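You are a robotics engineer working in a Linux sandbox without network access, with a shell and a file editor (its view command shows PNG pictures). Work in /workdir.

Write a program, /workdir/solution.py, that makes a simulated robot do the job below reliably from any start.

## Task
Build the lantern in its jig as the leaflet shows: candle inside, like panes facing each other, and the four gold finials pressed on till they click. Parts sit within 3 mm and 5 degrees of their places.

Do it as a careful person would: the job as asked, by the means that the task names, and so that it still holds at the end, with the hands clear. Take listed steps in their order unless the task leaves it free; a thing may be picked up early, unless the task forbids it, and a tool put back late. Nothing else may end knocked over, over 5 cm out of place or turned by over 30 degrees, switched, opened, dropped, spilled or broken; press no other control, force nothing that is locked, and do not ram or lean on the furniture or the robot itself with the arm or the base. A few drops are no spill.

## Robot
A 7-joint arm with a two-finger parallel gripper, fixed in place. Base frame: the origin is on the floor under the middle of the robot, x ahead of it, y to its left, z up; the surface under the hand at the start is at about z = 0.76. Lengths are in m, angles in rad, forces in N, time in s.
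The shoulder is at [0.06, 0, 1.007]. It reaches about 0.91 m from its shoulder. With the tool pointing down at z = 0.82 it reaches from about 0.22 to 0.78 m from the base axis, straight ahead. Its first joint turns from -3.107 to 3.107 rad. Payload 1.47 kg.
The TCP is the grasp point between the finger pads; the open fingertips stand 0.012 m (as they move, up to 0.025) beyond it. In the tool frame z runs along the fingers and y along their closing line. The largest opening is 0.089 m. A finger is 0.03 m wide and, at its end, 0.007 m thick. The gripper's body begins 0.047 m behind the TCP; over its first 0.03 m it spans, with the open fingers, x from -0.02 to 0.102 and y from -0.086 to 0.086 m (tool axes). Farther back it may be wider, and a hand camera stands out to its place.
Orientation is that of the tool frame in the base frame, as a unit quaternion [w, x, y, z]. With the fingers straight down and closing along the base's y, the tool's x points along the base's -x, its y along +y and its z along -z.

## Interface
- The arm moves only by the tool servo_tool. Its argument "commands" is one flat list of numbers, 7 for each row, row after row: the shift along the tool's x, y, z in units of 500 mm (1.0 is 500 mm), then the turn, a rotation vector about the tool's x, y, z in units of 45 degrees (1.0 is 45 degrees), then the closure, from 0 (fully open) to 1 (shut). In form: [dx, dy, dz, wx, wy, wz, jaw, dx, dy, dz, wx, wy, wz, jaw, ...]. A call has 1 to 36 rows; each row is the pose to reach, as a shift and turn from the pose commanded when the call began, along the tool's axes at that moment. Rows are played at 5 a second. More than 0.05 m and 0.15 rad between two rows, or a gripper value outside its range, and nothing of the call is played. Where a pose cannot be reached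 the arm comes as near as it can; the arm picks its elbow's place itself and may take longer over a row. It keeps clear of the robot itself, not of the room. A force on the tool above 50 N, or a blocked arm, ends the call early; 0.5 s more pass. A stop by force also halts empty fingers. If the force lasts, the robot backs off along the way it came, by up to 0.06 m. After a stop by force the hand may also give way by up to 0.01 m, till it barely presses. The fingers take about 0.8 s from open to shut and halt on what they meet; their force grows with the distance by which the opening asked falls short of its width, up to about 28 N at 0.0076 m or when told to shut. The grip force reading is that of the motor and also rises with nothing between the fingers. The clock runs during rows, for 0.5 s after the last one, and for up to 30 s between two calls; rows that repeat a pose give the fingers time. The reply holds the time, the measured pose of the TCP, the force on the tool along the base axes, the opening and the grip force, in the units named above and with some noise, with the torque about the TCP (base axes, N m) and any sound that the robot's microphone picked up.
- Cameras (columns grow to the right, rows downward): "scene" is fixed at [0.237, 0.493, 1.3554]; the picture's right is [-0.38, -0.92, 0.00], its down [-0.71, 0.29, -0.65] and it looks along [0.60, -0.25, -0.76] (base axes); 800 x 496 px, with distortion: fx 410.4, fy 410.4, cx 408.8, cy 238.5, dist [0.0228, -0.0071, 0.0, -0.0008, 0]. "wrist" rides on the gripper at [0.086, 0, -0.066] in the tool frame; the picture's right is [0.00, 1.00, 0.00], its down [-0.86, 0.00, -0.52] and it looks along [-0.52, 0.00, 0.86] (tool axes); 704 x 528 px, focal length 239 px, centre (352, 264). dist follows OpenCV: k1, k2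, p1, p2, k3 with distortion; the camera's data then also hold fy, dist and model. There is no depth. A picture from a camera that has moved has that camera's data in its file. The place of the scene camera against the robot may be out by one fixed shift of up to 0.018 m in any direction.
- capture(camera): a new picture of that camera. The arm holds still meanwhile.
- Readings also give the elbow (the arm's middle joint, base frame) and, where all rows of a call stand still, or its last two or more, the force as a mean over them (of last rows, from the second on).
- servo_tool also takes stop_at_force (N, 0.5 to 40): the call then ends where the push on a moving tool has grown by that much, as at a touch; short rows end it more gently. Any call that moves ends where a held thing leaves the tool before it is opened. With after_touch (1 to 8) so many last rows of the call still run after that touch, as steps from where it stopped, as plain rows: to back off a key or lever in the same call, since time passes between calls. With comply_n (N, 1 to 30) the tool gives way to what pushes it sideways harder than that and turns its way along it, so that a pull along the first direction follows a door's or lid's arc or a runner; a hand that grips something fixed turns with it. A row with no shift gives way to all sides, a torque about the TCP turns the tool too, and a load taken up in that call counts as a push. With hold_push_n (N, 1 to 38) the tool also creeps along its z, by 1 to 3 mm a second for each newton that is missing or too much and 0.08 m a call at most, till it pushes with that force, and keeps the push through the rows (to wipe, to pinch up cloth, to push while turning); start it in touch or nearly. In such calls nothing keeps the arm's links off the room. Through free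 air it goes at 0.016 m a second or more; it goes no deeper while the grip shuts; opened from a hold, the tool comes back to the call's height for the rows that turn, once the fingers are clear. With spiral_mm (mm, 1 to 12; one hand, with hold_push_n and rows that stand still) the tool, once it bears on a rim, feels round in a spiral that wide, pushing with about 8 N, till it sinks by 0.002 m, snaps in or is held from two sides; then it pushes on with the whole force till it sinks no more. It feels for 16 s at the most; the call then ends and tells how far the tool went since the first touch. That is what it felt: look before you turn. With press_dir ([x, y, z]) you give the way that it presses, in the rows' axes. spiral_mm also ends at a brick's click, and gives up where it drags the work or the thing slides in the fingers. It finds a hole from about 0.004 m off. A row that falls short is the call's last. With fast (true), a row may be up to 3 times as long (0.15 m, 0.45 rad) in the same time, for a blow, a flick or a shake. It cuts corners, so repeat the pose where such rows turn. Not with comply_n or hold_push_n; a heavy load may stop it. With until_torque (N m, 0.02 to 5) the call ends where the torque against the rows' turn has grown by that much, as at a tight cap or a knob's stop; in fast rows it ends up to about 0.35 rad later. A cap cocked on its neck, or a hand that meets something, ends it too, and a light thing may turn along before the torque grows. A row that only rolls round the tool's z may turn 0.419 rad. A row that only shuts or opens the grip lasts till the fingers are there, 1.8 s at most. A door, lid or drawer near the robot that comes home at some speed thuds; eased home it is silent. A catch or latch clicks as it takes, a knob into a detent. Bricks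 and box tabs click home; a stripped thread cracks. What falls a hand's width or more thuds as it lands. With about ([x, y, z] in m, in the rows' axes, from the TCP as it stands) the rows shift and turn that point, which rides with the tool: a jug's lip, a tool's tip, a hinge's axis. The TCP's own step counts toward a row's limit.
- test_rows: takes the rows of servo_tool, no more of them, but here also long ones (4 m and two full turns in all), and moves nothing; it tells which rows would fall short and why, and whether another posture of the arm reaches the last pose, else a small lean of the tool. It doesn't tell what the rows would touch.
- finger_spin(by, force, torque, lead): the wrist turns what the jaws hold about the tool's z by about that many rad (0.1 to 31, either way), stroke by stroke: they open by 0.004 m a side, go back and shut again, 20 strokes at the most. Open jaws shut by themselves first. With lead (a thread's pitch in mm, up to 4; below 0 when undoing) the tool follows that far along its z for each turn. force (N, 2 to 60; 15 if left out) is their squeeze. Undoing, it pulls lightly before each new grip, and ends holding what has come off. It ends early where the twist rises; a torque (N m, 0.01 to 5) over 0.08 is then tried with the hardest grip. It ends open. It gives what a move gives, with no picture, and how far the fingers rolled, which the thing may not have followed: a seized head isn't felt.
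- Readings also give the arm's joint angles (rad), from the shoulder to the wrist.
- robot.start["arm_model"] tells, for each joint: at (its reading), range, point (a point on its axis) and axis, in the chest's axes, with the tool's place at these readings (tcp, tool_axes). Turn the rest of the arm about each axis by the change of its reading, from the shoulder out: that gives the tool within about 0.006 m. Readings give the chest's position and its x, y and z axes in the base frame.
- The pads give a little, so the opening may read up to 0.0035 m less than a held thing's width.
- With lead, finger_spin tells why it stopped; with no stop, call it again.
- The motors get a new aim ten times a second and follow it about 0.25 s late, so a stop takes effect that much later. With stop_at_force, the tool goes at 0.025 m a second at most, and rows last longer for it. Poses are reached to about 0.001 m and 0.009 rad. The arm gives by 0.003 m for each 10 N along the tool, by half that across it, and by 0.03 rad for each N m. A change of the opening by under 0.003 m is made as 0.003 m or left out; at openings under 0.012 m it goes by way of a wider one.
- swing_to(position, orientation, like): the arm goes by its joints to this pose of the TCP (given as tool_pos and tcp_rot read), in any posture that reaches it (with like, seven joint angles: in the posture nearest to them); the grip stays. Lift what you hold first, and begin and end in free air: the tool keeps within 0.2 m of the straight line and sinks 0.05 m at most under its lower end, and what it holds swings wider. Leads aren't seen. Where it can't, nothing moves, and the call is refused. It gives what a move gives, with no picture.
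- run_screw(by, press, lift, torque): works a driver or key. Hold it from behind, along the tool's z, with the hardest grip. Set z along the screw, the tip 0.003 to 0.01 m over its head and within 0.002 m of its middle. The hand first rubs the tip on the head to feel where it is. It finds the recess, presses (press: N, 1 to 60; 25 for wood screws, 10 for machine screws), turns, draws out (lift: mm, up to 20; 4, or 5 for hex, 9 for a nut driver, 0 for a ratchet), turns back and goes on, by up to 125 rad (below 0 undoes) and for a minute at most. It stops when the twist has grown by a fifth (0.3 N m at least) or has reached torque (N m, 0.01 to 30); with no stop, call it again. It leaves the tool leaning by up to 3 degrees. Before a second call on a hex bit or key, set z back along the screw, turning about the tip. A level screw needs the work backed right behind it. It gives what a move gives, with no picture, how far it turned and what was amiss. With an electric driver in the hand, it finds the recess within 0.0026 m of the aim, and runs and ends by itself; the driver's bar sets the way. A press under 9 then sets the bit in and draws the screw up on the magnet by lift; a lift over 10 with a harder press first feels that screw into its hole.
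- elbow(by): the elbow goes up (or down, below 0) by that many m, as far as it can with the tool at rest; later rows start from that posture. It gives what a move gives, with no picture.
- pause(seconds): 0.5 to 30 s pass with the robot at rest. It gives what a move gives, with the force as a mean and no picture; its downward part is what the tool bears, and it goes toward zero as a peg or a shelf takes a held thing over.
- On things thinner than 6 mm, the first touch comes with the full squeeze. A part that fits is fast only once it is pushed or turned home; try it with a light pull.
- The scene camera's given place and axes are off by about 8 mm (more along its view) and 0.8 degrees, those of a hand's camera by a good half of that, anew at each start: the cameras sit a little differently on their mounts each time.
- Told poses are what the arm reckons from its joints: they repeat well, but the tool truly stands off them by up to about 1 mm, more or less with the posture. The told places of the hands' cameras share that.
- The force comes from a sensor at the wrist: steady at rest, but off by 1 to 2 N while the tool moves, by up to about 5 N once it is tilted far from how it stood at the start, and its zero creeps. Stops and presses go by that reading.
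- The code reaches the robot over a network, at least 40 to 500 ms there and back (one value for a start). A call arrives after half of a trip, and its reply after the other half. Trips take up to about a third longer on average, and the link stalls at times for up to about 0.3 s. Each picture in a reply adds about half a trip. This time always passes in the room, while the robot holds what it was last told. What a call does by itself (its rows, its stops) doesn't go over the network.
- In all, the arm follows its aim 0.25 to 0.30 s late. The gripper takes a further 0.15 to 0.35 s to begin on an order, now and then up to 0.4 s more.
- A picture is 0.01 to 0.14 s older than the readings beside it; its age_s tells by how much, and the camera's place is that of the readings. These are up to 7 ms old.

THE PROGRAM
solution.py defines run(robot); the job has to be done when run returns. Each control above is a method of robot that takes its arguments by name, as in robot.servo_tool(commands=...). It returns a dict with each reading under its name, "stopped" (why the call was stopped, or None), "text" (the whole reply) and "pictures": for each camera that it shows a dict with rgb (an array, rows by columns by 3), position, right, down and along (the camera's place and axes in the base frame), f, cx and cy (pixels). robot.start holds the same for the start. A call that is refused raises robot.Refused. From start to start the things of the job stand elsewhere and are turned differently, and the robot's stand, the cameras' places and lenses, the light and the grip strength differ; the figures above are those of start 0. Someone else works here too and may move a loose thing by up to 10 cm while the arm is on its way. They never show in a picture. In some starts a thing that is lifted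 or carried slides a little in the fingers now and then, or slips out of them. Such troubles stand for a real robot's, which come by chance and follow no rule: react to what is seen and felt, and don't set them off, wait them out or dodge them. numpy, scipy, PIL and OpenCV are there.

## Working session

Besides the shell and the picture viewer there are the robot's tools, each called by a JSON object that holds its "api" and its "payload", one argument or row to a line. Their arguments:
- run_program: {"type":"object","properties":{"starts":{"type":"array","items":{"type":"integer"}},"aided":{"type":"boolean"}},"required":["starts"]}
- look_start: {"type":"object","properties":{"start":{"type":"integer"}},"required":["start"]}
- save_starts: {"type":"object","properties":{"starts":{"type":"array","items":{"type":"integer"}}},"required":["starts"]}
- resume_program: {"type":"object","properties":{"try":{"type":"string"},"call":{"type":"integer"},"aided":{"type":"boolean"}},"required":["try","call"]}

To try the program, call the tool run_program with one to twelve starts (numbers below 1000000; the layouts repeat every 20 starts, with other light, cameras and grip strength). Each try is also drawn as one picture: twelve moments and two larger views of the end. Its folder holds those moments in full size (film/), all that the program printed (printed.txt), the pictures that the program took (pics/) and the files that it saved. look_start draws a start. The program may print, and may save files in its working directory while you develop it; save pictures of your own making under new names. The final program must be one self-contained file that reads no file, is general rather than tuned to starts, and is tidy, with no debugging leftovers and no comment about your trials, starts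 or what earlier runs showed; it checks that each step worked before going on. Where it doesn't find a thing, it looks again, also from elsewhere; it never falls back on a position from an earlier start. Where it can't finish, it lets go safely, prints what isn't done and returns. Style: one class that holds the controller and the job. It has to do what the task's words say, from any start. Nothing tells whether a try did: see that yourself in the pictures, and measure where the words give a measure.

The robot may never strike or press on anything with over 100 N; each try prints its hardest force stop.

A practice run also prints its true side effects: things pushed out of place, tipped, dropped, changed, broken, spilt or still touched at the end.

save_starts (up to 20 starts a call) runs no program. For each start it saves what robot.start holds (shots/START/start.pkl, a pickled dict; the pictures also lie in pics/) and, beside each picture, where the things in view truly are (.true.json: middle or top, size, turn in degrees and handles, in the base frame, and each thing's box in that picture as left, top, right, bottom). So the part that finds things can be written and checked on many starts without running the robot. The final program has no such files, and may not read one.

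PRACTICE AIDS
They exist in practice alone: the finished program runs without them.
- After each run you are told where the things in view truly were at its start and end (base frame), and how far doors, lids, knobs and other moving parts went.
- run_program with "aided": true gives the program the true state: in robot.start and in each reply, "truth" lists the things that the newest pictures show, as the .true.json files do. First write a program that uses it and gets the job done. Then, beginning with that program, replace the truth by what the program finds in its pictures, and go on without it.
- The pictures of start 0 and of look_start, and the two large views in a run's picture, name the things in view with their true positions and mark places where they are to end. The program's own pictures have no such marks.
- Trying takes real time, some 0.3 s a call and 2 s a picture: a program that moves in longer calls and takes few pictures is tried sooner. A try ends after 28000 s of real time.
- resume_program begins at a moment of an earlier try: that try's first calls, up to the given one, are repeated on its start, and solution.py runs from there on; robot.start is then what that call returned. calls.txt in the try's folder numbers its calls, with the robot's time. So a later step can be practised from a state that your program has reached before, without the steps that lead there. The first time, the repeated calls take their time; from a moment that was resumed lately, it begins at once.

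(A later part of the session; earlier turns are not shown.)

{"api": "run_program", "payload": {
  "starts": [78,79,80,81,82,83,84,85],
  "aided": true
}}

```text
start 78: the program crashed; ended at 0 s after 0 calls; force stops 0; side effects: none; picture: runs/022_start78/film.png
truly, at the start (base frame, m): battery candle middle [0.445, 0.245, 0.832], turned -90.0 degrees; grooved post middle [0.485, 0.435, 0.866], turned -90.0 degrees; grooved post middle [0.485, 0.365, 0.866], turned -90.0 degrees; grooved post middle [0.56, 0.435, 0.866], turned -90.0 degrees; grooved post middle [0.56, 0.365, 0.866], turned -90.0 degrees; pink lantern pane middle [0.6, -0.105, 0.848], turned -90.0 degrees; blue lantern pane middle [0.6, -0.225, 0.848], turned -90.0 degrees; blue lantern pane middle [0.54, -0.105, 0.848], turned -90.0 degrees; pink lantern pane middle [0.54, -0.225, 0.848], turned -90.0 degrees; lantern top frame middle [0.565, 0.245, 0.83], turned -90.0 degrees; gilt finial middle [0.47, -0.07, 0.818], turned -90.0 degrees; gilt finial middle [0.47, -0.132, 0.818], turned -90.0 degrees; gilt finial middle [0.47, -0.194, 0.818], turned -90.0 degrees; gilt finial middle [0.47, -0.256, 0.818], turned -90.0 degrees; drying box plug middle [0.77, -0.548, 0.92], turned 180.0 degrees
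truly, at the end (base frame, m): battery candle middle [0.445, 0.245, 0.832], turned -90.0 degrees; grooved post middle [0.485, 0.435, 0.866], turned -90.0 degrees; grooved post middle [0.485, 0.365, 0.866], turned -90.0 degrees; grooved post middle [0.56, 0.435, 0.866], turned -90.0 degrees; grooved post middle [0.56, 0.365, 0.866], turned -90.0 degrees; pink lantern pane middle [0.6, -0.105, 0.848], turned -90.0 degrees; blue lantern pane middle [0.6, -0.225, 0.848], turned -90.0 degrees; blue lantern pane middle [0.54, -0.105, 0.848], turned -90.0 degrees; pink lantern pane middle [0.54, -0.225, 0.848], turned -90.0 degrees; lantern top frame middle [0.565, 0.245, 0.83], turned -90.0 degrees; gilt finial middle [0.47, -0.07, 0.818], turned -90.0 degrees; gilt finial middle [0.47, -0.132, 0.818], turned -90.0 degrees; gilt finial middle [0.47, -0.194, 0.818], turned -90.0 degrees; gilt finial middle [0.47, -0.256, 0.818], turned -90.0 degrees; drying box plug middle [0.77, -0.548, 0.92], turned 180.0 degrees
Traceback (most recent call last):
  File "solution.py", line 1341, in <module>
    import os; WHICH=tuple(int(k) for k in np.random.default_rng(int.from_bytes(os.urandom(4),'little')).choice(14,5,replace=False,p=np.array([2,1,1,1,1,2,2,2,2,3,1,1,1,1])/22))
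                                           ~~~~~~~~~~~~~~~~~~~~~~~~~~~~~~~~~~~~~~~~~~~~~~~~~~~~~~~~~~~~~~~~~~~~^^^^^^^^^^^^^^^^^^^^^^^^^^^^^^^^^^^^^^^^^^^^^^^^^^^^^^^^^^^^^^^^^
  File "numpy/random/_generator.pyx", line 894, in numpy.random._generator.Generator.choice
ValueError: Probabilities do not sum to 1. See Notes section of docstring for more information.

start 79: the program crashed; ended at 0 s after 0 calls; force stops 0; side effects: none; picture: runs/022_start79/film.png
truly, at the start (base frame, m): battery candle middle [0.395, 0.145, 0.832], turned -90.0 degrees; grooved post middle [0.435, 0.335, 0.866], turned -90.0 degrees; grooved post middle [0.435, 0.265, 0.866], turned -90.0 degrees; grooved post middle [0.51, 0.335, 0.866], turned -90.0 degrees; grooved post middle [0.51, 0.265, 0.866], turned -90.0 degrees; pink lantern pane middle [0.55, -0.205, 0.848], turned -90.0 degrees; blue lantern pane middle [0.55, -0.325, 0.848], turned -90.0 degrees; blue lantern pane middle [0.49, -0.205, 0.848], turned -90.0 degrees; pink lantern pane middle [0.49, -0.325, 0.848], turned -90.0 degrees; lantern top frame middle [0.515, 0.145, 0.83], turned -90.0 degrees; gilt finial middle [0.42, -0.17, 0.818], turned -90.0 degrees; gilt finial middle [0.42, -0.232, 0.818], turned -90.0 degrees; gilt finial middle [0.42, -0.294, 0.818], turned -90.0 degrees; gilt finial middle [0.42, -0.356, 0.818], turned -90.0 degrees; lantern foot middle [0.47, -0.03, 0.811], turned -90.0 degrees; lantern work board middle [0.47, -0.03, 0.792], turned -90.0 degrees
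truly, at the end (base frame, m): battery candle middle [0.395, 0.145, 0.832], turned -90.0 degrees; grooved post middle [0.435, 0.335, 0.866], turned -90.0 degrees; grooved post middle [0.435, 0.265, 0.866], turned -90.0 degrees; grooved post middle [0.51, 0.335, 0.866], turned -90.0 degrees; grooved post middle [0.51, 0.265, 0.866], turned -90.0 degrees; pink lantern pane middle [0.55, -0.205, 0.848], turned -90.0 degrees; blue lantern pane middle [0.55, -0.325, 0.848], turned -90.0 degrees; blue lantern pane middle [0.49, -0.205, 0.848], turned -90.0 degrees; pink lantern pane middle [0.49, -0.325, 0.848], turned -90.0 degrees; lantern top frame middle [0.515, 0.145, 0.83], turned -90.0 degrees; gilt finial middle [0.42, -0.17, 0.818], turned -90.0 degrees; gilt finial middle [0.42, -0.232, 0.818], turned -90.0 degrees; gilt finial middle [0.42, -0.294, 0.818], turned -90.0 degrees; gilt finial middle [0.42, -0.356, 0.818], turned -90.0 degrees; lantern foot middle [0.47, -0.03, 0.811], turned -90.0 degrees; lantern work board middle [0.47, -0.03, 0.792], turned -90.0 degrees
Traceback (most recent call last):
  File "solution.py", line 1341, in <module>
    import os; WHICH=tuple(int(k) for k in np.random.default_rng(int.from_bytes(os.urandom(4),'little')).choice(14,5,replace=False,p=np.array([2,1,1,1,1,2,2,2,2,3,1,1,1,1])/22))
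                                           ~~~~~~~~~~~~~~~~~~~~~~~~~~~~~~~~~~~~~~~~~~~~~~~~~~~~~~~~~~~~~~~~~~~~^^^^^^^^^^^^^^^^^^^^^^^^^^^^^^^^^^^^^^^^^^^^^^^^^^^^^^^^^^^^^^^^^
  File "numpy/random/_generator.pyx", line 894, in numpy.random._generator.Generator.choice
ValueError: Probabilities do not sum to 1. See Notes section of docstring for more information.

start 80: the program crashed; ended at 0 s after 0 calls; force stops 0; side effects: none; picture: runs/022_start80/film.png
truly, at the start (base frame, m): battery candle middle [0.345, 0.245, 0.832], turned -90.0 degrees; grooved post middle [0.385, 0.435, 0.866], turned -90.0 degrees; grooved post middle [0.385, 0.365, 0.866], turned -90.0 degrees; grooved post middle [0.46, 0.435, 0.866], turned -90.0 degrees; grooved post middle [0.46, 0.365, 0.866], turned -90.0 degrees; pink lantern pane middle [0.5, -0.105, 0.848], turned -90.0 degrees; blue lantern pane middle [0.5, -0.225, 0.848], turned -90.0 degrees; blue lantern pane middle [0.44, -0.105, 0.848], turned -90.0 degrees; pink lantern pane middle [0.44, -0.225, 0.848], turned -90.0 degrees; lantern top frame middle [0.465, 0.245, 0.83], turned -90.0 degrees; gilt finial middle [0.37, -0.07, 0.818], turned -90.0 degrees; gilt finial middle [0.37, -0.132, 0.818], turned -90.0 degrees; gilt finial middle [0.37, -0.194, 0.818], turned -90.0 degrees; gilt finial middle [0.37, -0.256, 0.818], turned -90.0 degrees; lantern foot middle [0.42, 0.07, 0.811], turned -90.0 degrees; lantern work board middle [0.42, 0.07, 0.792], turned -90.0 degrees
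truly, at the end (base frame, m): battery candle middle [0.345, 0.245, 0.832], turned -90.0 degrees; grooved post middle [0.385, 0.435, 0.866], turned -90.0 degrees; grooved post middle [0.385, 0.365, 0.866], turned -90.0 degrees; grooved post middle [0.46, 0.435, 0.866], turned -90.0 degrees; grooved post middle [0.46, 0.365, 0.866], turned -90.0 degrees; pink lantern pane middle [0.5, -0.105, 0.848], turned -90.0 degrees; blue lantern pane middle [0.5, -0.225, 0.848], turned -90.0 degrees; blue lantern pane middle [0.44, -0.105, 0.848], turned -90.0 degrees; pink lantern pane middle [0.44, -0.225, 0.848], turned -90.0 degrees; lantern top frame middle [0.465, 0.245, 0.83], turned -90.0 degrees; gilt finial middle [0.37, -0.07, 0.818], turned -90.0 degrees; gilt finial middle [0.37, -0.132, 0.818], turned -90.0 degrees; gilt finial middle [0.37, -0.194, 0.818], turned -90.0 degrees; gilt finial middle [0.37, -0.256, 0.818], turned -90.0 degrees; lantern foot middle [0.42, 0.07, 0.811], turned -90.0 degrees; lantern work board middle [0.42, 0.07, 0.792], turned -90.0 degrees
Traceback (most recent call last):
  File "solution.py", line 1341, in <module>
    import os; WHICH=tuple(int(k) for k in np.random.default_rng(int.from_bytes(os.urandom(4),'little')).choice(14,5,replace=False,p=np.array([2,1,1,1,1,2,2,2,2,3,1,1,1,1])/22))
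                                           ~~~~~~~~~~~~~~~~~~~~~~~~~~~~~~~~~~~~~~~~~~~~~~~~~~~~~~~~~~~~~~~~~~~~^^^^^^^^^^^^^^^^^^^^^^^^^^^^^^^^^^^^^^^^^^^^^^^^^^^^^^^^^^^^^^^^^
  File "numpy/random/_generator.pyx", line 894, in numpy.random._generator.Generator.choice
ValueError: Probabilities do not sum to 1. See Notes section of docstring for more information.

start 81: the program crashed; ended at 0 s after 0 calls; force stops 0; side effects: none; picture: runs/022_start81/film.png
truly, at the start (base frame, m): battery candle middle [0.345, 0.295, 0.832], turned -90.0 degrees; grooved post middle [0.385, 0.485, 0.866], turned -90.0 degrees; grooved post middle [0.385, 0.415, 0.866], turned -90.0 degrees; grooved post middle [0.46, 0.485, 0.866], turned -90.0 degrees; grooved post middle [0.46, 0.415, 0.866], turned -90.0 degrees; pink lantern pane middle [0.5, -0.055, 0.848], turned -90.0 degrees; blue lantern pane middle [0.5, -0.175, 0.848], turned -90.0 degrees; blue lantern pane middle [0.44, -0.055, 0.848], turned -90.0 degrees; pink lantern pane middle [0.44, -0.175, 0.848], turned -90.0 degrees; lantern top frame middle [0.465, 0.295, 0.83], turned -90.0 degrees; gilt finial middle [0.37, -0.02, 0.818], turned -90.0 degrees; gilt finial middle [0.37, -0.082, 0.818], turned -90.0 degrees; gilt finial middle [0.37, -0.144, 0.818], turned -90.0 degrees; gilt finial middle [0.37, -0.206, 0.818], turned -90.0 degrees
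truly, at the end (base frame, m): battery candle middle [0.345, 0.295, 0.832], turned -90.0 degrees; grooved post middle [0.385, 0.485, 0.866], turned -90.0 degrees; grooved post middle [0.385, 0.415, 0.866], turned -90.0 degrees; grooved post middle [0.46, 0.485, 0.866], turned -90.0 degrees; grooved post middle [0.46, 0.415, 0.866], turned -90.0 degrees; pink lantern pane middle [0.5, -0.055, 0.848], turned -90.0 degrees; blue lantern pane middle [0.5, -0.175, 0.848], turned -90.0 degrees; blue lantern pane middle [0.44, -0.055, 0.848], turned -90.0 degrees; pink lantern pane middle [0.44, -0.175, 0.848], turned -90.0 degrees; lantern top frame middle [0.465, 0.295, 0.83], turned -90.0 degrees; gilt finial middle [0.37, -0.02, 0.818], turned -90.0 degrees; gilt finial middle [0.37, -0.082, 0.818], turned -90.0 degrees; gilt finial middle [0.37, -0.144, 0.818], turned -90.0 degrees; gilt finial middle [0.37, -0.206, 0.818], turned -90.0 degrees
Traceback (most recent call last):
  File "solution.py", line 1341, in <module>
    import os; WHICH=tuple(int(k) for k in np.random.default_rng(int.from_bytes(os.urandom(4),'little')).choice(14,5,replace=False,p=np.array([2,1,1,1,1,2,2,2,2,3,1,1,1,1])/22))
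                                           ~~~~~~~~~~~~~~~~~~~~~~~~~~~~~~~~~~~~~~~~~~~~~~~~~~~~~~~~~~~~~~~~~~~~^^^^^^^^^^^^^^^^^^^^^^^^^^^^^^^^^^^^^^^^^^^^^^^^^^^^^^^^^^^^^^^^^
  File "numpy/random/_generator.pyx", line 894, in numpy.random._generator.Generator.choice
ValueError: Probabilities do not sum to 1. See Notes section of docstring for more information.

start 82: the program crashed; ended at 0 s after 0 calls; force stops 0; side effects: none; picture: runs/022_start82/film.png
truly, at the start (base frame, m): battery candle middle [0.395, 0.095, 0.832], turned -90.0 degrees; grooved post middle [0.435, 0.285, 0.866], turned -90.0 degrees; grooved post middle [0.435, 0.215, 0.866], turned -90.0 degrees; grooved post middle [0.51, 0.285, 0.866], turned -90.0 degrees; grooved post middle [0.51, 0.215, 0.866], turned -90.0 degrees; pink lantern pane middle [0.55, -0.255, 0.848], turned -90.0 degrees; blue lantern pane middle [0.55, -0.375, 0.848], turned -90.0 degrees; blue lantern pane middle [0.49, -0.255, 0.848], turned -90.0 degrees; pink lantern pane middle [0.49, -0.375, 0.848], turned -90.0 degrees; lantern top frame middle [0.515, 0.095, 0.83], turned -90.0 degrees; gilt finial middle [0.42, -0.22, 0.818], turned -90.0 degrees; gilt finial middle [0.42, -0.282, 0.818], turned -90.0 degrees; gilt finial middle [0.42, -0.344, 0.818], turned -90.0 degrees; gilt finial middle [0.42, -0.406, 0.818], turned -90.0 degrees; lantern foot middle [0.47, -0.08, 0.811], turned -90.0 degrees; lantern work board middle [0.47, -0.08, 0.792], turned -90.0 degrees
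truly, at the end (base frame, m): battery candle middle [0.395, 0.095, 0.832], turned -90.0 degrees; grooved post middle [0.435, 0.285, 0.866], turned -90.0 degrees; grooved post middle [0.435, 0.215, 0.866], turned -90.0 degrees; grooved post middle [0.51, 0.285, 0.866], turned -90.0 degrees; grooved post middle [0.51, 0.215, 0.866], turned -90.0 degrees; pink lantern pane middle [0.55, -0.255, 0.848], turned -90.0 degrees; blue lantern pane middle [0.55, -0.375, 0.848], turned -90.0 degrees; blue lantern pane middle [0.49, -0.255, 0.848], turned -90.0 degrees; pink lantern pane middle [0.49, -0.375, 0.848], turned -90.0 degrees; lantern top frame middle [0.515, 0.095, 0.83], turned -90.0 degrees; gilt finial middle [0.42, -0.22, 0.818], turned -90.0 degrees; gilt finial middle [0.42, -0.282, 0.818], turned -90.0 degrees; gilt finial middle [0.42, -0.344, 0.818], turned -90.0 degrees; gilt finial middle [0.42, -0.406, 0.818], turned -90.0 degrees; lantern foot middle [0.47, -0.08, 0.811], turned -90.0 degrees; lantern work board middle [0.47, -0.08, 0.792], turned -90.0 degrees
Traceback (most recent call last):
  File "solution.py", line 1341, in <module>
    import os; WHICH=tuple(int(k) for k in np.random.default_rng(int.from_bytes(os.urandom(4),'little')).choice(14,5,replace=False,p=np.array([2,1,1,1,1,2,2,2,2,3,1,1,1,1])/22))
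                                           ~~~~~~~~~~~~~~~~~~~~~~~~~~~~~~~~~~~~~~~~~~~~~~~~~~~~~~~~~~~~~~~~~~~~^^^^^^^^^^^^^^^^^^^^^^^^^^^^^^^^^^^^^^^^^^^^^^^^^^^^^^^^^^^^^^^^^
  File "numpy/random/_generator.pyx", line 894, in numpy.random._generator.Generator.choice
ValueError: Probabilities do not sum to 1. See Notes section of docstring for more information.

start 83: the program crashed; ended at 0 s after 0 calls; force stops 0; side effects: none; picture: runs/022_start83/film.png
truly, at the start (base frame, m): battery candle middle [0.345, 0.195, 0.832], turned -90.0 degrees; grooved post middle [0.385, 0.385, 0.866], turned -90.0 degrees; grooved post middle [0.385, 0.315, 0.866], turned -90.0 degrees; grooved post middle [0.46, 0.385, 0.866], turned -90.0 degrees; grooved post middle [0.46, 0.315, 0.866], turned -90.0 degrees; pink lantern pane middle [0.5, -0.155, 0.848], turned -90.0 degrees; blue lantern pane middle [0.5, -0.275, 0.848], turned -90.0 degrees; blue lantern pane middle [0.44, -0.155, 0.848], turned -90.0 degrees; pink lantern pane middle [0.44, -0.275, 0.848], turned -90.0 degrees; lantern top frame middle [0.465, 0.195, 0.83], turned -90.0 degrees; gilt finial middle [0.37, -0.12, 0.818], turned -90.0 degrees; gilt finial middle [0.37, -0.182, 0.818], turned -90.0 degrees; gilt finial middle [0.37, -0.244, 0.818], turned -90.0 degrees; gilt finial middle [0.37, -0.306, 0.818], turned -90.0 degrees; lantern foot middle [0.42, 0.02, 0.811], turned -90.0 degrees; lantern work board middle [0.42, 0.02, 0.792], turned -90.0 degrees
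truly, at the end (base frame, m): battery candle middle [0.345, 0.195, 0.832], turned -90.0 degrees; grooved post middle [0.385, 0.385, 0.866], turned -90.0 degrees; grooved post middle [0.385, 0.315, 0.866], turned -90.0 degrees; grooved post middle [0.46, 0.385, 0.866], turned -90.0 degrees; grooved post middle [0.46, 0.315, 0.866], turned -90.0 degrees; pink lantern pane middle [0.5, -0.155, 0.848], turned -90.0 degrees; blue lantern pane middle [0.5, -0.275, 0.848], turned -90.0 degrees; blue lantern pane middle [0.44, -0.155, 0.848], turned -90.0 degrees; pink lantern pane middle [0.44, -0.275, 0.848], turned -90.0 degrees; lantern top frame middle [0.465, 0.195, 0.83], turned -90.0 degrees; gilt finial middle [0.37, -0.12, 0.818], turned -90.0 degrees; gilt finial middle [0.37, -0.182, 0.818], turned -90.0 degrees; gilt finial middle [0.37, -0.244, 0.818], turned -90.0 degrees; gilt finial middle [0.37, -0.306, 0.818], turned -90.0 degrees; lantern foot middle [0.42, 0.02, 0.811], turned -90.0 degrees; lantern work board middle [0.42, 0.02, 0.792], turned -90.0 degrees
Traceback (most recent call last):
  File "solution.py", line 1341, in <module>
    import os; WHICH=tuple(int(k) for k in np.random.default_rng(int.from_bytes(os.urandom(4),'little')).choice(14,5,replace=False,p=np.array([2,1,1,1,1,2,2,2,2,3,1,1,1,1])/22))
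                                           ~~~~~~~~~~~~~~~~~~~~~~~~~~~~~~~~~~~~~~~~~~~~~~~~~~~~~~~~~~~~~~~~~~~~^^^^^^^^^^^^^^^^^^^^^^^^^^^^^^^^^^^^^^^^^^^^^^^^^^^^^^^^^^^^^^^^^
  File "numpy/random/_generator.pyx", line 894, in numpy.random._generator.Generator.choice
ValueError: Probabilities do not sum to 1. See Notes section of docstring for more information.

start 84: the program crashed; ended at 0 s after 0 calls; force stops 0; side effects: none; picture: runs/022_start84/film.png
truly, at the start (base frame, m): battery candle middle [0.395, 0.245, 0.832], turned -90.0 degrees; grooved post middle [0.435, 0.435, 0.866], turned -90.0 degrees; grooved post middle [0.435, 0.365, 0.866], turned -90.0 degrees; grooved post middle [0.51, 0.435, 0.866], turned -90.0 degrees; grooved post middle [0.51, 0.365, 0.866], turned -90.0 degrees; pink lantern pane middle [0.55, -0.105, 0.848], turned -90.0 degrees; blue lantern pane middle [0.55, -0.225, 0.848], turned -90.0 degrees; blue lantern pane middle [0.49, -0.105, 0.848], turned -90.0 degrees; pink lantern pane middle [0.49, -0.225, 0.848], turned -90.0 degrees; lantern top frame middle [0.515, 0.245, 0.83], turned -90.0 degrees; gilt finial middle [0.42, -0.07, 0.818], turned -90.0 degrees; gilt finial middle [0.42, -0.132, 0.818], turned -90.0 degrees; gilt finial middle [0.42, -0.194, 0.818], turned -90.0 degrees; gilt finial middle [0.42, -0.256, 0.818], turned -90.0 degrees; lantern foot middle [0.47, 0.07, 0.811], turned -90.0 degrees; lantern work board middle [0.47, 0.07, 0.792], turned -90.0 degrees
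truly, at the end (base frame, m): battery candle middle [0.395, 0.245, 0.832], turned -90.0 degrees; grooved post middle [0.435, 0.435, 0.866], turned -90.0 degrees; grooved post middle [0.435, 0.365, 0.866], turned -90.0 degrees; grooved post middle [0.51, 0.435, 0.866], turned -90.0 degrees; grooved post middle [0.51, 0.365, 0.866], turned -90.0 degrees; pink lantern pane middle [0.55, -0.105, 0.848], turned -90.0 degrees; blue lantern pane middle [0.55, -0.225, 0.848], turned -90.0 degrees; blue lantern pane middle [0.49, -0.105, 0.848], turned -90.0 degrees; pink lantern pane middle [0.49, -0.225, 0.848], turned -90.0 degrees; lantern top frame middle [0.515, 0.245, 0.83], turned -90.0 degrees; gilt finial middle [0.42, -0.07, 0.818], turned -90.0 degrees; gilt finial middle [0.42, -0.132, 0.818], turned -90.0 degrees; gilt finial middle [0.42, -0.194, 0.818], turned -90.0 degrees; gilt finial middle [0.42, -0.256, 0.818], turned -90.0 degrees; lantern foot middle [0.47, 0.07, 0.811], turned -90.0 degrees; lantern work board middle [0.47, 0.07, 0.792], turned -90.0 degrees
Traceback (most recent call last):
  File "solution.py", line 1341, in <module>
    import os; WHICH=tuple(int(k) for k in np.random.default_rng(int.from_bytes(os.urandom(4),'little')).choice(14,5,replace=False,p=np.array([2,1,1,1,1,2,2,2,2,3,1,1,1,1])/22))
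                                           ~~~~~~~~~~~~~~~~~~~~~~~~~~~~~~~~~~~~~~~~~~~~~~~~~~~~~~~~~~~~~~~~~~~~^^^^^^^^^^^^^^^^^^^^^^^^^^^^^^^^^^^^^^^^^^^^^^^^^^^^^^^^^^^^^^^^^
  File "numpy/random/_generator.pyx", line 894, in numpy.random._generator.Generator.choice
ValueError: Probabilities do not sum to 1. See Notes section of docstring for more information.

start 85: the program crashed; ended at 0 s after 0 calls; force stops 0; side effects: none; picture: runs/022_start85/film.png
truly, at the start (base frame, m): battery candle middle [0.445, 0.145, 0.832], turned -90.0 degrees; grooved post middle [0.485, 0.335, 0.866], turned -90.0 degrees; grooved post middle [0.485, 0.265, 0.866], turned -90.0 degrees; grooved post middle [0.56, 0.335, 0.866], turned -90.0 degrees; grooved post middle [0.56, 0.265, 0.866], turned -90.0 degrees; pink lantern pane middle [0.6, -0.205, 0.848], turned -90.0 degrees; blue lantern pane middle [0.6, -0.325, 0.848], turned -90.0 degrees; blue lantern pane middle [0.54, -0.205, 0.848], turned -90.0 degrees; pink lantern pane middle [0.54, -0.325, 0.848], turned -90.0 degrees; lantern top frame middle [0.565, 0.145, 0.83], turned -90.0 degrees; gilt finial middle [0.47, -0.17, 0.818], turned -90.0 degrees; gilt finial middle [0.47, -0.232, 0.818], turned -90.0 degrees; gilt finial middle [0.47, -0.294, 0.818], turned -90.0 degrees; gilt finial middle [0.47, -0.356, 0.818], turned -90.0 degrees
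truly, at the end (base frame, m): battery candle middle [0.445, 0.145, 0.832], turned -90.0 degrees; grooved post middle [0.485, 0.335, 0.866], turned -90.0 degrees; grooved post middle [0.485, 0.265, 0.866], turned -90.0 degrees; grooved post middle [0.56, 0.335, 0.866], turned -90.0 degrees; grooved post middle [0.56, 0.265, 0.866], turned -90.0 degrees; pink lantern pane middle [0.6, -0.205, 0.848], turned -90.0 degrees; blue lantern pane middle [0.6, -0.325, 0.848], turned -90.0 degrees; blue lantern pane middle [0.54, -0.205, 0.848], turned -90.0 degrees; pink lantern pane middle [0.54, -0.325, 0.848], turned -90.0 degrees; lantern top frame middle [0.565, 0.145, 0.83], turned -90.0 degrees; gilt finial middle [0.47, -0.17, 0.818], turned -90.0 degrees; gilt finial middle [0.47, -0.232, 0.818], turned -90.0 degrees; gilt finial middle [0.47, -0.294, 0.818], turned -90.0 degrees; gilt finial middle [0.47, -0.356, 0.818], turned -90.0 degrees
Traceback (most recent call last):
  File "solution.py", line 1341, in <module>
    import os; WHICH=tuple(int(k) for k in np.random.default_rng(int.from_bytes(os.urandom(4),'little')).choice(14,5,replace=False,p=np.array([2,1,1,1,1,2,2,2,2,3,1,1,1,1])/22))
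                                           ~~~~~~~~~~~~~~~~~~~~~~~~~~~~~~~~~~~~~~~~~~~~~~~~~~~~~~~~~~~~~~~~~~~~^^^^^^^^^^^^^^^^^^^^^^^^^^^^^^^^^^^^^^^^^^^^^^^^^^^^^^^^^^^^^^^^^
  File "numpy/random/_generator.pyx", line 894, in numpy.random._generator.Generator.choice
ValueError: Probabilities do not sum to 1. See Notes section of docstring for more information.
```

```bash
cd /workdir && sed -i 's|/22))|/21))|' part_res.py && cat > mk.sh <<'E'
#!/bin/bash
cd /workdir; if [ "$1" = final ]; then cat part_a.py part_b.py > solution.py; else cat part_a.py part_b.py part_dev.py ${1:-part_main.py} > solution.py; fi
(cd /tmp && python -c "import runpy; runpy.run_path('/workdir/solution.py')['run']") && wc -l solution.py
E
./mk.sh part_res.py; head -1 part_res.py
```

```text
1377 solution.py
import os; WHICH=tuple(int(k) for k in np.random.default_rng(int.from_bytes(os.urandom(4),'little')).choice(14,5,replace=False,p=np.array([2,1,1,1,1,2,2,2,2,3,1,1,1,1])/21))
```

{"api": "run_program", "payload": {
  "starts": [78,79,80,81,82,83,84,85],
  "aided": true
}}

```text
start 78: the program ran to its end; ended at 367 s after 182 calls; force stops 0; side effects: none; picture: runs/023_start78/film.png
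truly, at the start (base frame, m): battery candle middle [0.445, 0.245, 0.832], turned -90.0 degrees; grooved post middle [0.485, 0.435, 0.866], turned -90.0 degrees; grooved post middle [0.485, 0.365, 0.866], turned -90.0 degrees; grooved post middle [0.56, 0.435, 0.866], turned -90.0 degrees; grooved post middle [0.56, 0.365, 0.866], turned -90.0 degrees; pink lantern pane middle [0.6, -0.105, 0.848], turned -90.0 degrees; blue lantern pane middle [0.6, -0.225, 0.848], turned -90.0 degrees; blue lantern pane middle [0.54, -0.105, 0.848], turned -90.0 degrees; pink lantern pane middle [0.54, -0.225, 0.848], turned -90.0 degrees; lantern top frame middle [0.565, 0.245, 0.83], turned -90.0 degrees; gilt finial middle [0.47, -0.07, 0.818], turned -90.0 degrees; gilt finial middle [0.47, -0.132, 0.818], turned -90.0 degrees; gilt finial middle [0.47, -0.194, 0.818], turned -90.0 degrees; gilt finial middle [0.47, -0.256, 0.818], turned -90.0 degrees; drying box plug middle [0.77, -0.548, 0.92], turned 180.0 degrees
truly, at the end (base frame, m): battery candle middle [0.52, 0.07, 0.848], turned -90.0 degrees; grooved post middle [0.568, 0.022, 0.874], turned -90.0 degrees; grooved post middle [0.568, 0.118, 0.874], turned -1.0 degrees; grooved post middle [0.472, 0.118, 0.874], turned -90.0 degrees; grooved post middle [0.487, 0.226, 0.808], turned 2.0 degrees; pink lantern pane middle [0.6, -0.105, 0.848], turned -90.0 degrees; blue lantern pane middle [0.54, -0.105, 0.848], turned -90.0 degrees; pink lantern pane middle [0.54, -0.225, 0.848], turned -90.0 degrees; lantern top frame middle [0.565, 0.245, 0.83], turned -90.0 degrees; gilt finial middle [0.47, -0.07, 0.818], turned -90.0 degrees; gilt finial middle [0.47, -0.132, 0.818], turned -90.0 degrees; gilt finial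 middle [0.47, -0.194, 0.818], turned -90.0 degrees; gilt finial middle [0.47, -0.256, 0.818], turned -90.0 degrees; lantern foot middle [0.52, 0.07, 0.811], turned -90.0 degrees; lantern work board middle [0.52, 0.07, 0.792], turned -90.0 degrees; felt block middle [0.775, 0.205, 0.774], turned -55.0 degrees
Trying again: the post is not in the fingers.
stop the post cannot be taken as it lies
calls 182 t 365.7 real 315

start 79: the program crashed; ended at 885 s after 505 calls; force stops 0; side effects: ln board is still touched; picture: runs/023_start79/film.png
truly, at the start (base frame, m): battery candle middle [0.395, 0.145, 0.832], turned -90.0 degrees; grooved post middle [0.435, 0.335, 0.866], turned -90.0 degrees; grooved post middle [0.435, 0.265, 0.866], turned -90.0 degrees; grooved post middle [0.51, 0.335, 0.866], turned -90.0 degrees; grooved post middle [0.51, 0.265, 0.866], turned -90.0 degrees; pink lantern pane middle [0.55, -0.205, 0.848], turned -90.0 degrees; blue lantern pane middle [0.55, -0.325, 0.848], turned -90.0 degrees; blue lantern pane middle [0.49, -0.205, 0.848], turned -90.0 degrees; pink lantern pane middle [0.49, -0.325, 0.848], turned -90.0 degrees; lantern top frame middle [0.515, 0.145, 0.83], turned -90.0 degrees; gilt finial middle [0.42, -0.17, 0.818], turned -90.0 degrees; gilt finial middle [0.42, -0.232, 0.818], turned -90.0 degrees; gilt finial middle [0.42, -0.294, 0.818], turned -90.0 degrees; gilt finial middle [0.42, -0.356, 0.818], turned -90.0 degrees; lantern foot middle [0.47, -0.03, 0.811], turned -90.0 degrees; lantern work board middle [0.47, -0.03, 0.792], turned -90.0 degrees
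truly, at the end (base frame, m): battery candle middle [0.469, -0.03, 0.848], turned -99.0 degrees; grooved post middle [0.518, -0.078, 0.874], turned -91.0 degrees; grooved post middle [0.518, 0.018, 0.874], turned -178.0 degrees; grooved post middle [0.422, -0.078, 0.874], turned -90.0 degrees; grooved post middle [0.422, 0.018, 0.874], turned -2.0 degrees; pink lantern pane middle [0.536, -0.15, 0.818], turned 4.0 degrees; blue lantern pane middle [0.47, -0.078, 0.87], turned 0.0 degrees; blue lantern pane middle [0.47, 0.017, 0.87], turned 0.0 degrees; pink lantern pane middle [0.518, -0.029, 0.87], turned 90.0 degrees; lantern top frame middle [0.515, 0.145, 0.83], turned -90.0 degrees; gilt finial middle [0.42, -0.17, 0.818], turned -90.0 degrees; gilt finial middle [0.42, -0.232, 0.818], turned -90.0 degrees; gilt finial middle [0.42, -0.294, 0.818], turned -90.0 degrees; gilt finial middle [0.42, -0.356, 0.818], turned -90.0 degrees; lantern foot middle [0.47, -0.03, 0.811], turned -90.0 degrees; lantern work board middle [0.47, -0.03, 0.792], turned -90.0 degrees
truly, parts that move: drying box door turns from 0 (shut) to 110 (open) degrees: 0 at the start, 0 to 0 on the way, 0 at the end; drying box knob turns from -35 (shut) to 35 (open) degrees: -35 at the start, -35 to -35 on the way, -35 at the end
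Trying again: the candle is not in the fingers.
Trying again: stopped in row 4: the held thing left the tool; the commanded pose is now the measured one.
Trying again: the pink pane is not in the fingers.
Trying again: stopped in row 4: the held thing left the tool; the commanded pose is now the measured one.
calls 505 t 885.2 real 894
Traceback (most recent call last):
  File "solution.py", line 1338, in run
    try: _main(LanternBuilder(rec))
         ~~~~~^^^^^^^^^^^^^^^^^^^^^
  File "solution.py", line 1376, in _main
    b.mount(*b.steps_left[0]); b.steps_left.pop(0)
    ~~~~~~~^^^^^^^^^^^^^^^^^^
  File "solution.py", line 1362, in _dmount
    _mount(b, shape, place)
    ~~~~~~^^^^^^^^^^^^^^^^^
  File "solution.py", line 1216, in mount
    self.pick(shape, part.pose)
    ~~~~~~~~~^^^^^^^^^^^^^^^^^^
  File "solution.py", line 1002, in pick
    return self.take(load, load.source)
           ~~~~~~~~~^^^^^^^^^^^^^^^^^^^
  File "solution.py", line 1309, in g
    t = _time.process_time(); r = f(b, *a, **k); t = _time.process_time() - t
                                  ~^^^^^^^^^^^^
  File "solution.py", line 1037, in take
    self.blocked += [goal] * (tilt(placed) > 1 * DEG)
                    ~~~~~~~^~~~~~~~~~~~~~~~~~~~~~~~~~
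TypeError: can't multiply sequence by non-int of type 'numpy.bool'

start 80: the program crashed; ended at 846 s after 490 calls; force stops 0; side effects: ln board is still touched; picture: runs/023_start80/film.png
truly, at the start (base frame, m): battery candle middle [0.345, 0.245, 0.832], turned -90.0 degrees; grooved post middle [0.385, 0.435, 0.866], turned -90.0 degrees; grooved post middle [0.385, 0.365, 0.866], turned -90.0 degrees; grooved post middle [0.46, 0.435, 0.866], turned -90.0 degrees; grooved post middle [0.46, 0.365, 0.866], turned -90.0 degrees; pink lantern pane middle [0.5, -0.105, 0.848], turned -90.0 degrees; blue lantern pane middle [0.5, -0.225, 0.848], turned -90.0 degrees; blue lantern pane middle [0.44, -0.105, 0.848], turned -90.0 degrees; pink lantern pane middle [0.44, -0.225, 0.848], turned -90.0 degrees; lantern top frame middle [0.465, 0.245, 0.83], turned -90.0 degrees; gilt finial middle [0.37, -0.07, 0.818], turned -90.0 degrees; gilt finial middle [0.37, -0.132, 0.818], turned -90.0 degrees; gilt finial middle [0.37, -0.194, 0.818], turned -90.0 degrees; gilt finial middle [0.37, -0.256, 0.818], turned -90.0 degrees; lantern foot middle [0.42, 0.07, 0.811], turned -90.0 degrees; lantern work board middle [0.42, 0.07, 0.792], turned -90.0 degrees
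truly, at the end (base frame, m): grooved post middle [0.468, 0.022, 0.874], turned -91.0 degrees; grooved post middle [0.468, 0.118, 0.875], turned -179.0 degrees; grooved post middle [0.372, 0.022, 0.875], turned -90.0 degrees; grooved post middle [0.372, 0.118, 0.874], turned 0.0 degrees; pink lantern pane middle [0.372, 0.071, 0.87], turned 90.0 degrees; blue lantern pane middle [0.421, -0.052, 0.818], turned 2.0 degrees; blue lantern pane middle [0.421, 0.118, 0.87], turned -1.0 degrees; lantern top frame middle [0.42, 0.07, 0.944], turned -90.0 degrees; gilt finial middle [0.369, -0.07, 0.818], turned -87.0 degrees; gilt finial middle [0.469, 0.118, 0.941], turned -179.0 degrees; gilt finial middle [0.415, -0.171, 0.809], turned -26.0 degrees; gilt finial middle [0.37, -0.256, 0.818], turned -90.0 degrees; lantern foot middle [0.42, 0.07, 0.811], turned -90.0 degrees; lantern work board middle [0.42, 0.07, 0.792], turned -90.0 degrees; drying box door middle [0.751, -0.176, 0.887], turned to 0.0 degrees (shut 0.0, open 110.0); drying box knob middle [0.744, -0.354, 0.84], turned to -35.0 degrees (shut -35.0, open 35.0)
truly, parts that move: drying box door turns from 0 (shut) to 110 (open) degrees: 0 at the start, 0 to 0 on the way, 0 at the end; drying box knob turns from -35 (shut) to 35 (open) degrees: -35 at the start, -35 to -35 on the way, -35 at the end
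Trying again: the candle is not in the fingers.
Trying again: the post is not in the fingers.
Trying again: the blue pane is not in the fingers.
Trying again: the top frame is not in the fingers.
Trying again: the finial is not in the fingers.
calls 490 t 845.7 real 847
Traceback (most recent call last):
  File "solution.py", line 1338, in run
    try: _main(LanternBuilder(rec))
         ~~~~~^^^^^^^^^^^^^^^^^^^^^
  File "solution.py", line 1376, in _main
    b.mount(*b.steps_left[0]); b.steps_left.pop(0)
    ~~~~~~~^^^^^^^^^^^^^^^^^^
  File "solution.py", line 1362, in _dmount
    _mount(b, shape, place)
    ~~~~~~^^^^^^^^^^^^^^^^^
  File "solution.py", line 1216, in mount
    self.pick(shape, part.pose)
    ~~~~~~~~~^^^^^^^^^^^^^^^^^^
  File "solution.py", line 1002, in pick
    return self.take(load, load.source)
           ~~~~~~~~~^^^^^^^^^^^^^^^^^^^
  File "solution.py", line 1309, in g
    t = _time.process_time(); r = f(b, *a, **k); t = _time.process_time() - t
                                  ~^^^^^^^^^^^^
  File "solution.py", line 1037, in take
    self.blocked += [goal] * (tilt(placed) > 1 * DEG)
                    ~~~~~~~^~~~~~~~~~~~~~~~~~~~~~~~~~
TypeError: can't multiply sequence by non-int of type 'numpy.bool'

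start 81: the program ran to its end; ended at 1028 s after 619 calls; force stops 0; side effects: none; picture: runs/023_start81/film.png
truly, at the start (base frame, m): battery candle middle [0.345, 0.295, 0.832], turned -90.0 degrees; grooved post middle [0.385, 0.485, 0.866], turned -90.0 degrees; grooved post middle [0.385, 0.415, 0.866], turned -90.0 degrees; grooved post middle [0.46, 0.485, 0.866], turned -90.0 degrees; grooved post middle [0.46, 0.415, 0.866], turned -90.0 degrees; pink lantern pane middle [0.5, -0.055, 0.848], turned -90.0 degrees; blue lantern pane middle [0.5, -0.175, 0.848], turned -90.0 degrees; blue lantern pane middle [0.44, -0.055, 0.848], turned -90.0 degrees; pink lantern pane middle [0.44, -0.175, 0.848], turned -90.0 degrees; lantern top frame middle [0.465, 0.295, 0.83], turned -90.0 degrees; gilt finial middle [0.37, -0.02, 0.818], turned -90.0 degrees; gilt finial middle [0.37, -0.082, 0.818], turned -90.0 degrees; gilt finial middle [0.37, -0.144, 0.818], turned -90.0 degrees; gilt finial middle [0.37, -0.206, 0.818], turned -90.0 degrees
truly, at the end (base frame, m): battery candle middle [0.42, 0.12, 0.848], turned -90.0 degrees; grooved post middle [0.468, 0.168, 0.874], turned -180.0 degrees; grooved post middle [0.372, 0.072, 0.874], turned -90.0 degrees; grooved post middle [0.373, 0.168, 0.874], turned 0.0 degrees; pink lantern pane middle [0.601, -0.022, 0.761], turned -87.0 degrees; blue lantern pane middle [0.421, 0.073, 0.87], turned 0.0 degrees; blue lantern pane middle [0.421, 0.168, 0.87], turned 0.0 degrees; lantern top frame middle [0.421, 0.121, 0.944], turned -90.0 degrees; gilt finial middle [0.469, 0.168, 0.941], turned -90.0 degrees; gilt finial middle [0.469, 0.072, 0.941], turned -90.0 degrees;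 gilt finial middle [0.372, 0.168, 0.941], turned -90.0 degrees; lantern foot middle [0.42, 0.12, 0.811], turned -90.0 degrees; lantern work board middle [0.42, 0.12, 0.792], turned -90.0 degrees; felt block middle [0.675, 0.255, 0.774], turned -55.0 degrees; sponge middle [0.7, 0.145, 0.776]; wax tin middle [0.7, 0.345, 0.77], turned -90.0 degrees
truly, parts that move: drying box door turns from 0 (shut) to 110 (open) degrees: 0 at the start, 0 to 0 on the way, 0 at the end; drying box knob turns from -35 (shut) to 35 (open) degrees: -35 at the start, -35 to -35 on the way, -35 at the end
Trying again: the post is not in the fingers.
Trying again: the pink pane is not in the fingers.
Trying again: the pink pane is not in the fingers.
Trying again: the top frame is not in the fingers.
Trying again: the finial is not in the fingers.
calls 619 t 1028.0 real 964

start 82: the program crashed; ended at 558 s after 325 calls; force stops 0; side effects: ln board is still touched; picture: runs/023_start82/film.png
truly, at the start (base frame, m): battery candle middle [0.395, 0.095, 0.832], turned -90.0 degrees; grooved post middle [0.435, 0.285, 0.866], turned -90.0 degrees; grooved post middle [0.435, 0.215, 0.866], turned -90.0 degrees; grooved post middle [0.51, 0.285, 0.866], turned -90.0 degrees; grooved post middle [0.51, 0.215, 0.866], turned -90.0 degrees; pink lantern pane middle [0.55, -0.255, 0.848], turned -90.0 degrees; blue lantern pane middle [0.55, -0.375, 0.848], turned -90.0 degrees; blue lantern pane middle [0.49, -0.255, 0.848], turned -90.0 degrees; pink lantern pane middle [0.49, -0.375, 0.848], turned -90.0 degrees; lantern top frame middle [0.515, 0.095, 0.83], turned -90.0 degrees; gilt finial middle [0.42, -0.22, 0.818], turned -90.0 degrees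; gilt finial middle [0.42, -0.282, 0.818], turned -90.0 degrees; gilt finial middle [0.42, -0.344, 0.818], turned -90.0 degrees; gilt finial middle [0.42, -0.406, 0.818], turned -90.0 degrees; lantern foot middle [0.47, -0.08, 0.811], turned -90.0 degrees; lantern work board middle [0.47, -0.08, 0.792], turned -90.0 degrees
truly, at the end (base frame, m): battery candle middle [0.47, -0.08, 0.848], turned -80.0 degrees; grooved post middle [0.518, -0.128, 0.874], turned -90.0 degrees; grooved post middle [0.518, -0.032, 0.874], turned -90.0 degrees; grooved post middle [0.422, -0.128, 0.874], turned -90.0 degrees; grooved post middle [0.422, -0.032, 0.874], turned 0.0 degrees; pink lantern pane middle [0.63, 0.04, 0.783], turned -90.0 degrees; blue lantern pane middle [0.55, -0.375, 0.848], turned -90.0 degrees; blue lantern pane middle [0.49, -0.255, 0.848], turned -90.0 degrees; pink lantern pane middle [0.49, -0.375, 0.848], turned -90.0 degrees; lantern top frame middle [0.515, 0.095, 0.83], turned -90.0 degrees; gilt finial middle [0.42, -0.22, 0.818], turned -90.0 degrees; gilt finial middle [0.42, -0.282, 0.818], turned -90.0 degrees; gilt finial middle [0.42, -0.344, 0.818], turned -90.0 degrees; gilt finial middle [0.42, -0.406, 0.818], turned -90.0 degrees; felt block middle [0.725, 0.055, 0.774], turned -55.0 degrees; sponge middle [0.75, -0.055, 0.776]
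Trying again: the candle is not in the fingers.
Trying again: the post is not in the fingers.
Trying again: the pink pane is not in the fingers.
calls 325 t 557.8 real 518
Traceback (most recent call last):
  File "solution.py", line 1338, in run
    try: _main(LanternBuilder(rec))
         ~~~~~^^^^^^^^^^^^^^^^^^^^^
  File "solution.py", line 1376, in _main
    b.mount(*b.steps_left[0]); b.steps_left.pop(0)
    ~~~~~~~^^^^^^^^^^^^^^^^^^
  File "solution.py", line 1362, in _dmount
    _mount(b, shape, place)
    ~~~~~~^^^^^^^^^^^^^^^^^
  File "solution.py", line 1216, in mount
    self.pick(shape, part.pose)
    ~~~~~~~~~^^^^^^^^^^^^^^^^^^
  File "solution.py", line 1002, in pick
    return self.take(load, load.source)
           ~~~~~~~~~^^^^^^^^^^^^^^^^^^^
  File "solution.py", line 1309, in g
    t = _time.process_time(); r = f(b, *a, **k); t = _time.process_time() - t
                                  ~^^^^^^^^^^^^
  File "solution.py", line 1037, in take
    self.blocked += [goal] * (tilt(placed) > 1 * DEG)
                    ~~~~~~~^~~~~~~~~~~~~~~~~~~~~~~~~~
TypeError: can't multiply sequence by non-int of type 'numpy.bool'

start 83: the program ran to its end; ended at 530 s after 304 calls; force stops 0; side effects: none; picture: runs/023_start83/film.png
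truly, at the start (base frame, m): battery candle middle [0.345, 0.195, 0.832], turned -90.0 degrees; grooved post middle [0.385, 0.385, 0.866], turned -90.0 degrees; grooved post middle [0.385, 0.315, 0.866], turned -90.0 degrees; grooved post middle [0.46, 0.385, 0.866], turned -90.0 degrees; grooved post middle [0.46, 0.315, 0.866], turned -90.0 degrees; pink lantern pane middle [0.5, -0.155, 0.848], turned -90.0 degrees; blue lantern pane middle [0.5, -0.275, 0.848], turned -90.0 degrees; blue lantern pane middle [0.44, -0.155, 0.848], turned -90.0 degrees; pink lantern pane middle [0.44, -0.275, 0.848], turned -90.0 degrees; lantern top frame middle [0.465, 0.195, 0.83], turned -90.0 degrees; gilt finial middle [0.37, -0.12, 0.818], turned -90.0 degrees; gilt finial middle [0.37, -0.182, 0.818], turned -90.0 degrees; gilt finial middle [0.37, -0.244, 0.818], turned -90.0 degrees; gilt finial middle [0.37, -0.306, 0.818], turned -90.0 degrees; lantern foot middle [0.42, 0.02, 0.811], turned -90.0 degrees; lantern work board middle [0.42, 0.02, 0.792], turned -90.0 degrees
truly, at the end (base frame, m): battery candle middle [0.42, 0.02, 0.848], turned -170.0 degrees; grooved post middle [0.468, -0.028, 0.874], turned -90.0 degrees; grooved post middle [0.468, 0.068, 0.874], turned 180.0 degrees; grooved post middle [0.326, 0.167, 0.808], turned 173.0 degrees; grooved post middle [0.372, 0.068, 0.874], turned 0.0 degrees; pink lantern pane middle [0.5, -0.155, 0.848], turned -90.0 degrees; lantern top frame middle [0.465, 0.195, 0.83], turned -90.0 degrees; gilt finial middle [0.37, -0.12, 0.818], turned -90.0 degrees; lantern foot middle [0.42, 0.02, 0.811], turned -90.0 degrees; lantern work board middle [0.42, 0.02, 0.792], turned -90.0 degrees; felt block middle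 [0.675, 0.155, 0.774], turned -55.0 degrees; wax tin middle [0.7, 0.245, 0.77], turned -90.0 degrees; sponge middle [0.7, 0.045, 0.776]; mixing cup middle [0.682, 0.358, 0.795], turned -90.0 degrees
Trying again: the candle is not where it was.
Trying again: the candle is not in the fingers.
Trying again: the post is not in the fingers.
stop the post cannot be taken as it lies
calls 304 t 517.5 real 496

start 84: the program crashed; ended at 905 s after 462 calls; force stops 0; side effects: ln pane is still touched; picture: runs/023_start84/film.png
truly, at the start (base frame, m): battery candle middle [0.395, 0.245, 0.832], turned -90.0 degrees; grooved post middle [0.435, 0.435, 0.866], turned -90.0 degrees; grooved post middle [0.435, 0.365, 0.866], turned -90.0 degrees; grooved post middle [0.51, 0.435, 0.866], turned -90.0 degrees; grooved post middle [0.51, 0.365, 0.866], turned -90.0 degrees; pink lantern pane middle [0.55, -0.105, 0.848], turned -90.0 degrees; blue lantern pane middle [0.55, -0.225, 0.848], turned -90.0 degrees; blue lantern pane middle [0.49, -0.105, 0.848], turned -90.0 degrees; pink lantern pane middle [0.49, -0.225, 0.848], turned -90.0 degrees; lantern top frame middle [0.515, 0.245, 0.83], turned -90.0 degrees; gilt finial middle [0.42, -0.07, 0.818], turned -90.0 degrees; gilt finial middle [0.42, -0.132, 0.818], turned -90.0 degrees; gilt finial middle [0.42, -0.194, 0.818], turned -90.0 degrees; gilt finial middle [0.42, -0.256, 0.818], turned -90.0 degrees; lantern foot middle [0.47, 0.07, 0.811], turned -90.0 degrees; lantern work board middle [0.47, 0.07, 0.792], turned -90.0 degrees
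truly, at the end (base frame, m): battery candle middle [0.469, 0.07, 0.848], turned -97.0 degrees; grooved post middle [0.518, 0.022, 0.874], turned -1.0 degrees; grooved post middle [0.518, 0.118, 0.874], turned -180.0 degrees; grooved post middle [0.422, 0.022, 0.874], turned -90.0 degrees; grooved post middle [0.422, 0.118, 0.874], turned 1.0 degrees; pink lantern pane middle [0.518, 0.071, 0.87], turned -90.0 degrees; blue lantern pane middle [0.47, 0.023, 0.87], turned -180.0 degrees; blue lantern pane middle [0.471, 0.119, 0.87], turned 0.0 degrees; pink lantern pane middle [0.453, -0.149, 1.053], turned 133.0 degrees; lantern top frame middle [0.515, 0.245, 0.83], turned -90.0 degrees; gilt finial middle [0.42, -0.07, 0.818], turned -90.0 degrees; gilt finial middle [0.42, -0.132, 0.818], turned -90.0 degrees; gilt finial middle [0.419, -0.194, 0.818], turned -91.0 degrees; gilt finial middle [0.42, -0.256, 0.818], turned -89.0 degrees; lantern foot middle [0.47, 0.07, 0.811], turned -90.0 degrees; lantern work board middle [0.47, 0.07, 0.792], turned -90.0 degrees
truly, parts that move: drying box door turns from 0 (shut) to 110 (open) degrees: 0 at the start, 0 to 0 on the way, 0 at the end; drying box knob turns from -35 (shut) to 35 (open) degrees: -35 at the start, -35 to -35 on the way, -35 at the end
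Trying again: the post is not in the fingers.
Trying again: the post is not in the fingers.
Trying again: the pink pane is not in the fingers.
Trying again: the blue pane is not in the fingers.
calls 461 t 904.4 real 809
Traceback (most recent call last):
  File "solution.py", line 1338, in run
    try: _main(LanternBuilder(rec))
         ~~~~~^^^^^^^^^^^^^^^^^^^^^
  File "solution.py", line 1376, in _main
    b.mount(*b.steps_left[0]); b.steps_left.pop(0)
    ~~~~~~~^^^^^^^^^^^^^^^^^^
  File "solution.py", line 1362, in _dmount
    _mount(b, shape, place)
    ~~~~~~^^^^^^^^^^^^^^^^^
  File "solution.py", line 1218, in mount
    part = self.put_in()
  File "solution.py", line 1175, in put_in
    source, part = self.load.source, self.insert(nudges)
                                     ~~~~~~~~~~~^^^^^^^^
  File "solution.py", line 1123, in insert
    self.cross(self.load.tool_at(raised(seat, hover)))
    ~~~~~~~~~~^^^^^^^^^^^^^^^^^^^^^^^^^^^^^^^^^^^^^^^^
  File "solution.py", line 1353, in _dcross
    b.opening = b.load.width + .008; b.play([b.tool] * 8); b.opening = 0; b.play([b.tool] * 4)
                                     ~~~~~~^^^^^^^^^^^^^^
  File "solution.py", line 794, in play
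    self.reading = self.robot.servo_tool(commands=self.commands(rows), **options)
                   ~~~~~~~~~~~~~~~~~~~~~^^^^^^^^^^^^^^^^^^^^^^^^^^^^^^^^^^^^^^^^^
  File "solution.py", line 1275, in call
    o = getattr(s.r, name)(**kw)
Refused: -0.059751972942502896 is not a number from 0 to 1

start 85: the program crashed; ended at 1145 s after 659 calls; force stops 0; side effects: ln board is still touched; picture: runs/023_start85/film.png
truly, at the start (base frame, m): battery candle middle [0.445, 0.145, 0.832], turned -90.0 degrees; grooved post middle [0.485, 0.335, 0.866], turned -90.0 degrees; grooved post middle [0.485, 0.265, 0.866], turned -90.0 degrees; grooved post middle [0.56, 0.335, 0.866], turned -90.0 degrees; grooved post middle [0.56, 0.265, 0.866], turned -90.0 degrees; pink lantern pane middle [0.6, -0.205, 0.848], turned -90.0 degrees; blue lantern pane middle [0.6, -0.325, 0.848], turned -90.0 degrees; blue lantern pane middle [0.54, -0.205, 0.848], turned -90.0 degrees; pink lantern pane middle [0.54, -0.325, 0.848], turned -90.0 degrees; lantern top frame middle [0.565, 0.145, 0.83], turned -90.0 degrees; gilt finial middle [0.47, -0.17, 0.818], turned -90.0 degrees; gilt finial middle [0.47, -0.232, 0.818], turned -90.0 degrees; gilt finial middle [0.47, -0.294, 0.818], turned -90.0 degrees; gilt finial middle [0.47, -0.356, 0.818], turned -90.0 degrees
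truly, at the end (base frame, m): grooved post middle [0.568, 0.018, 0.874], turned 0.0 degrees; grooved post middle [0.472, -0.078, 0.874], turned -89.0 degrees; grooved post middle [0.472, 0.018, 0.875], turned 90.0 degrees; blue lantern pane middle [0.52, -0.077, 0.87], turned 0.0 degrees; blue lantern pane middle [0.52, 0.018, 0.87], turned 0.0 degrees; lantern top frame middle [0.52, -0.03, 0.944], turned -90.0 degrees; gilt finial middle [0.568, 0.018, 0.941], turned -89.0 degrees; gilt finial middle [0.568, -0.078, 0.941], turned -67.0 degrees; gilt finial middle [0.469, -0.211, 0.81], turned -90.0 degrees; gilt finial middle [0.47, -0.356, 0.818], turned -90.0 degrees; lantern foot middle [0.52, -0.03, 0.811], turned -90.0 degrees; lantern work board middle [0.52, -0.03, 0.792], turned -90.0 degrees; drying box door middle [0.851, -0.276, 0.887], turned to 0.0 degrees (shut 0.0, open 110.0); sponge middle [0.8, -0.005, 0.776]; felt block middle [0.775, 0.105, 0.774], turned -55.0 degrees; drying box knob middle [0.844, -0.454, 0.84], turned to -35.0 degrees (shut -35.0, open 35.0)
truly, parts that move: drying box door turns from 0 (shut) to 110 (open) degrees: 0 at the start, 0 to 0 on the way, 0 at the end; drying box knob turns from -35 (shut) to 35 (open) degrees: -35 at the start, -35 to -35 on the way, -35 at the end
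Trying again: the post is not in the fingers.
Trying again: the arm fell short.
Trying again: the blue pane is not in the fingers.
Trying again: the blue pane is not in the fingers.
Trying again: the finial is not in the fingers.
Trying again: the finial is not in the fingers.
calls 659 t 1145.2 real 1068
Traceback (most recent call last):
  File "solution.py", line 1338, in run
    try: _main(LanternBuilder(rec))
         ~~~~~^^^^^^^^^^^^^^^^^^^^^
  File "solution.py", line 1376, in _main
    b.mount(*b.steps_left[0]); b.steps_left.pop(0)
    ~~~~~~~^^^^^^^^^^^^^^^^^^
  File "solution.py", line 1362, in _dmount
    _mount(b, shape, place)
    ~~~~~~^^^^^^^^^^^^^^^^^
  File "solution.py", line 1216, in mount
    self.pick(shape, part.pose)
    ~~~~~~~~~^^^^^^^^^^^^^^^^^^
  File "solution.py", line 1002, in pick
    return self.take(load, load.source)
           ~~~~~~~~~^^^^^^^^^^^^^^^^^^^
  File "solution.py", line 1309, in g
    t = _time.process_time(); r = f(b, *a, **k); t = _time.process_time() - t
                                  ~^^^^^^^^^^^^
  File "solution.py", line 1037, in take
    self.blocked += [goal] * (tilt(placed) > 1 * DEG)
                    ~~~~~~~^~~~~~~~~~~~~~~~~~~~~~~~~~
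TypeError: can't multiply sequence by non-int of type 'numpy.bool'
```

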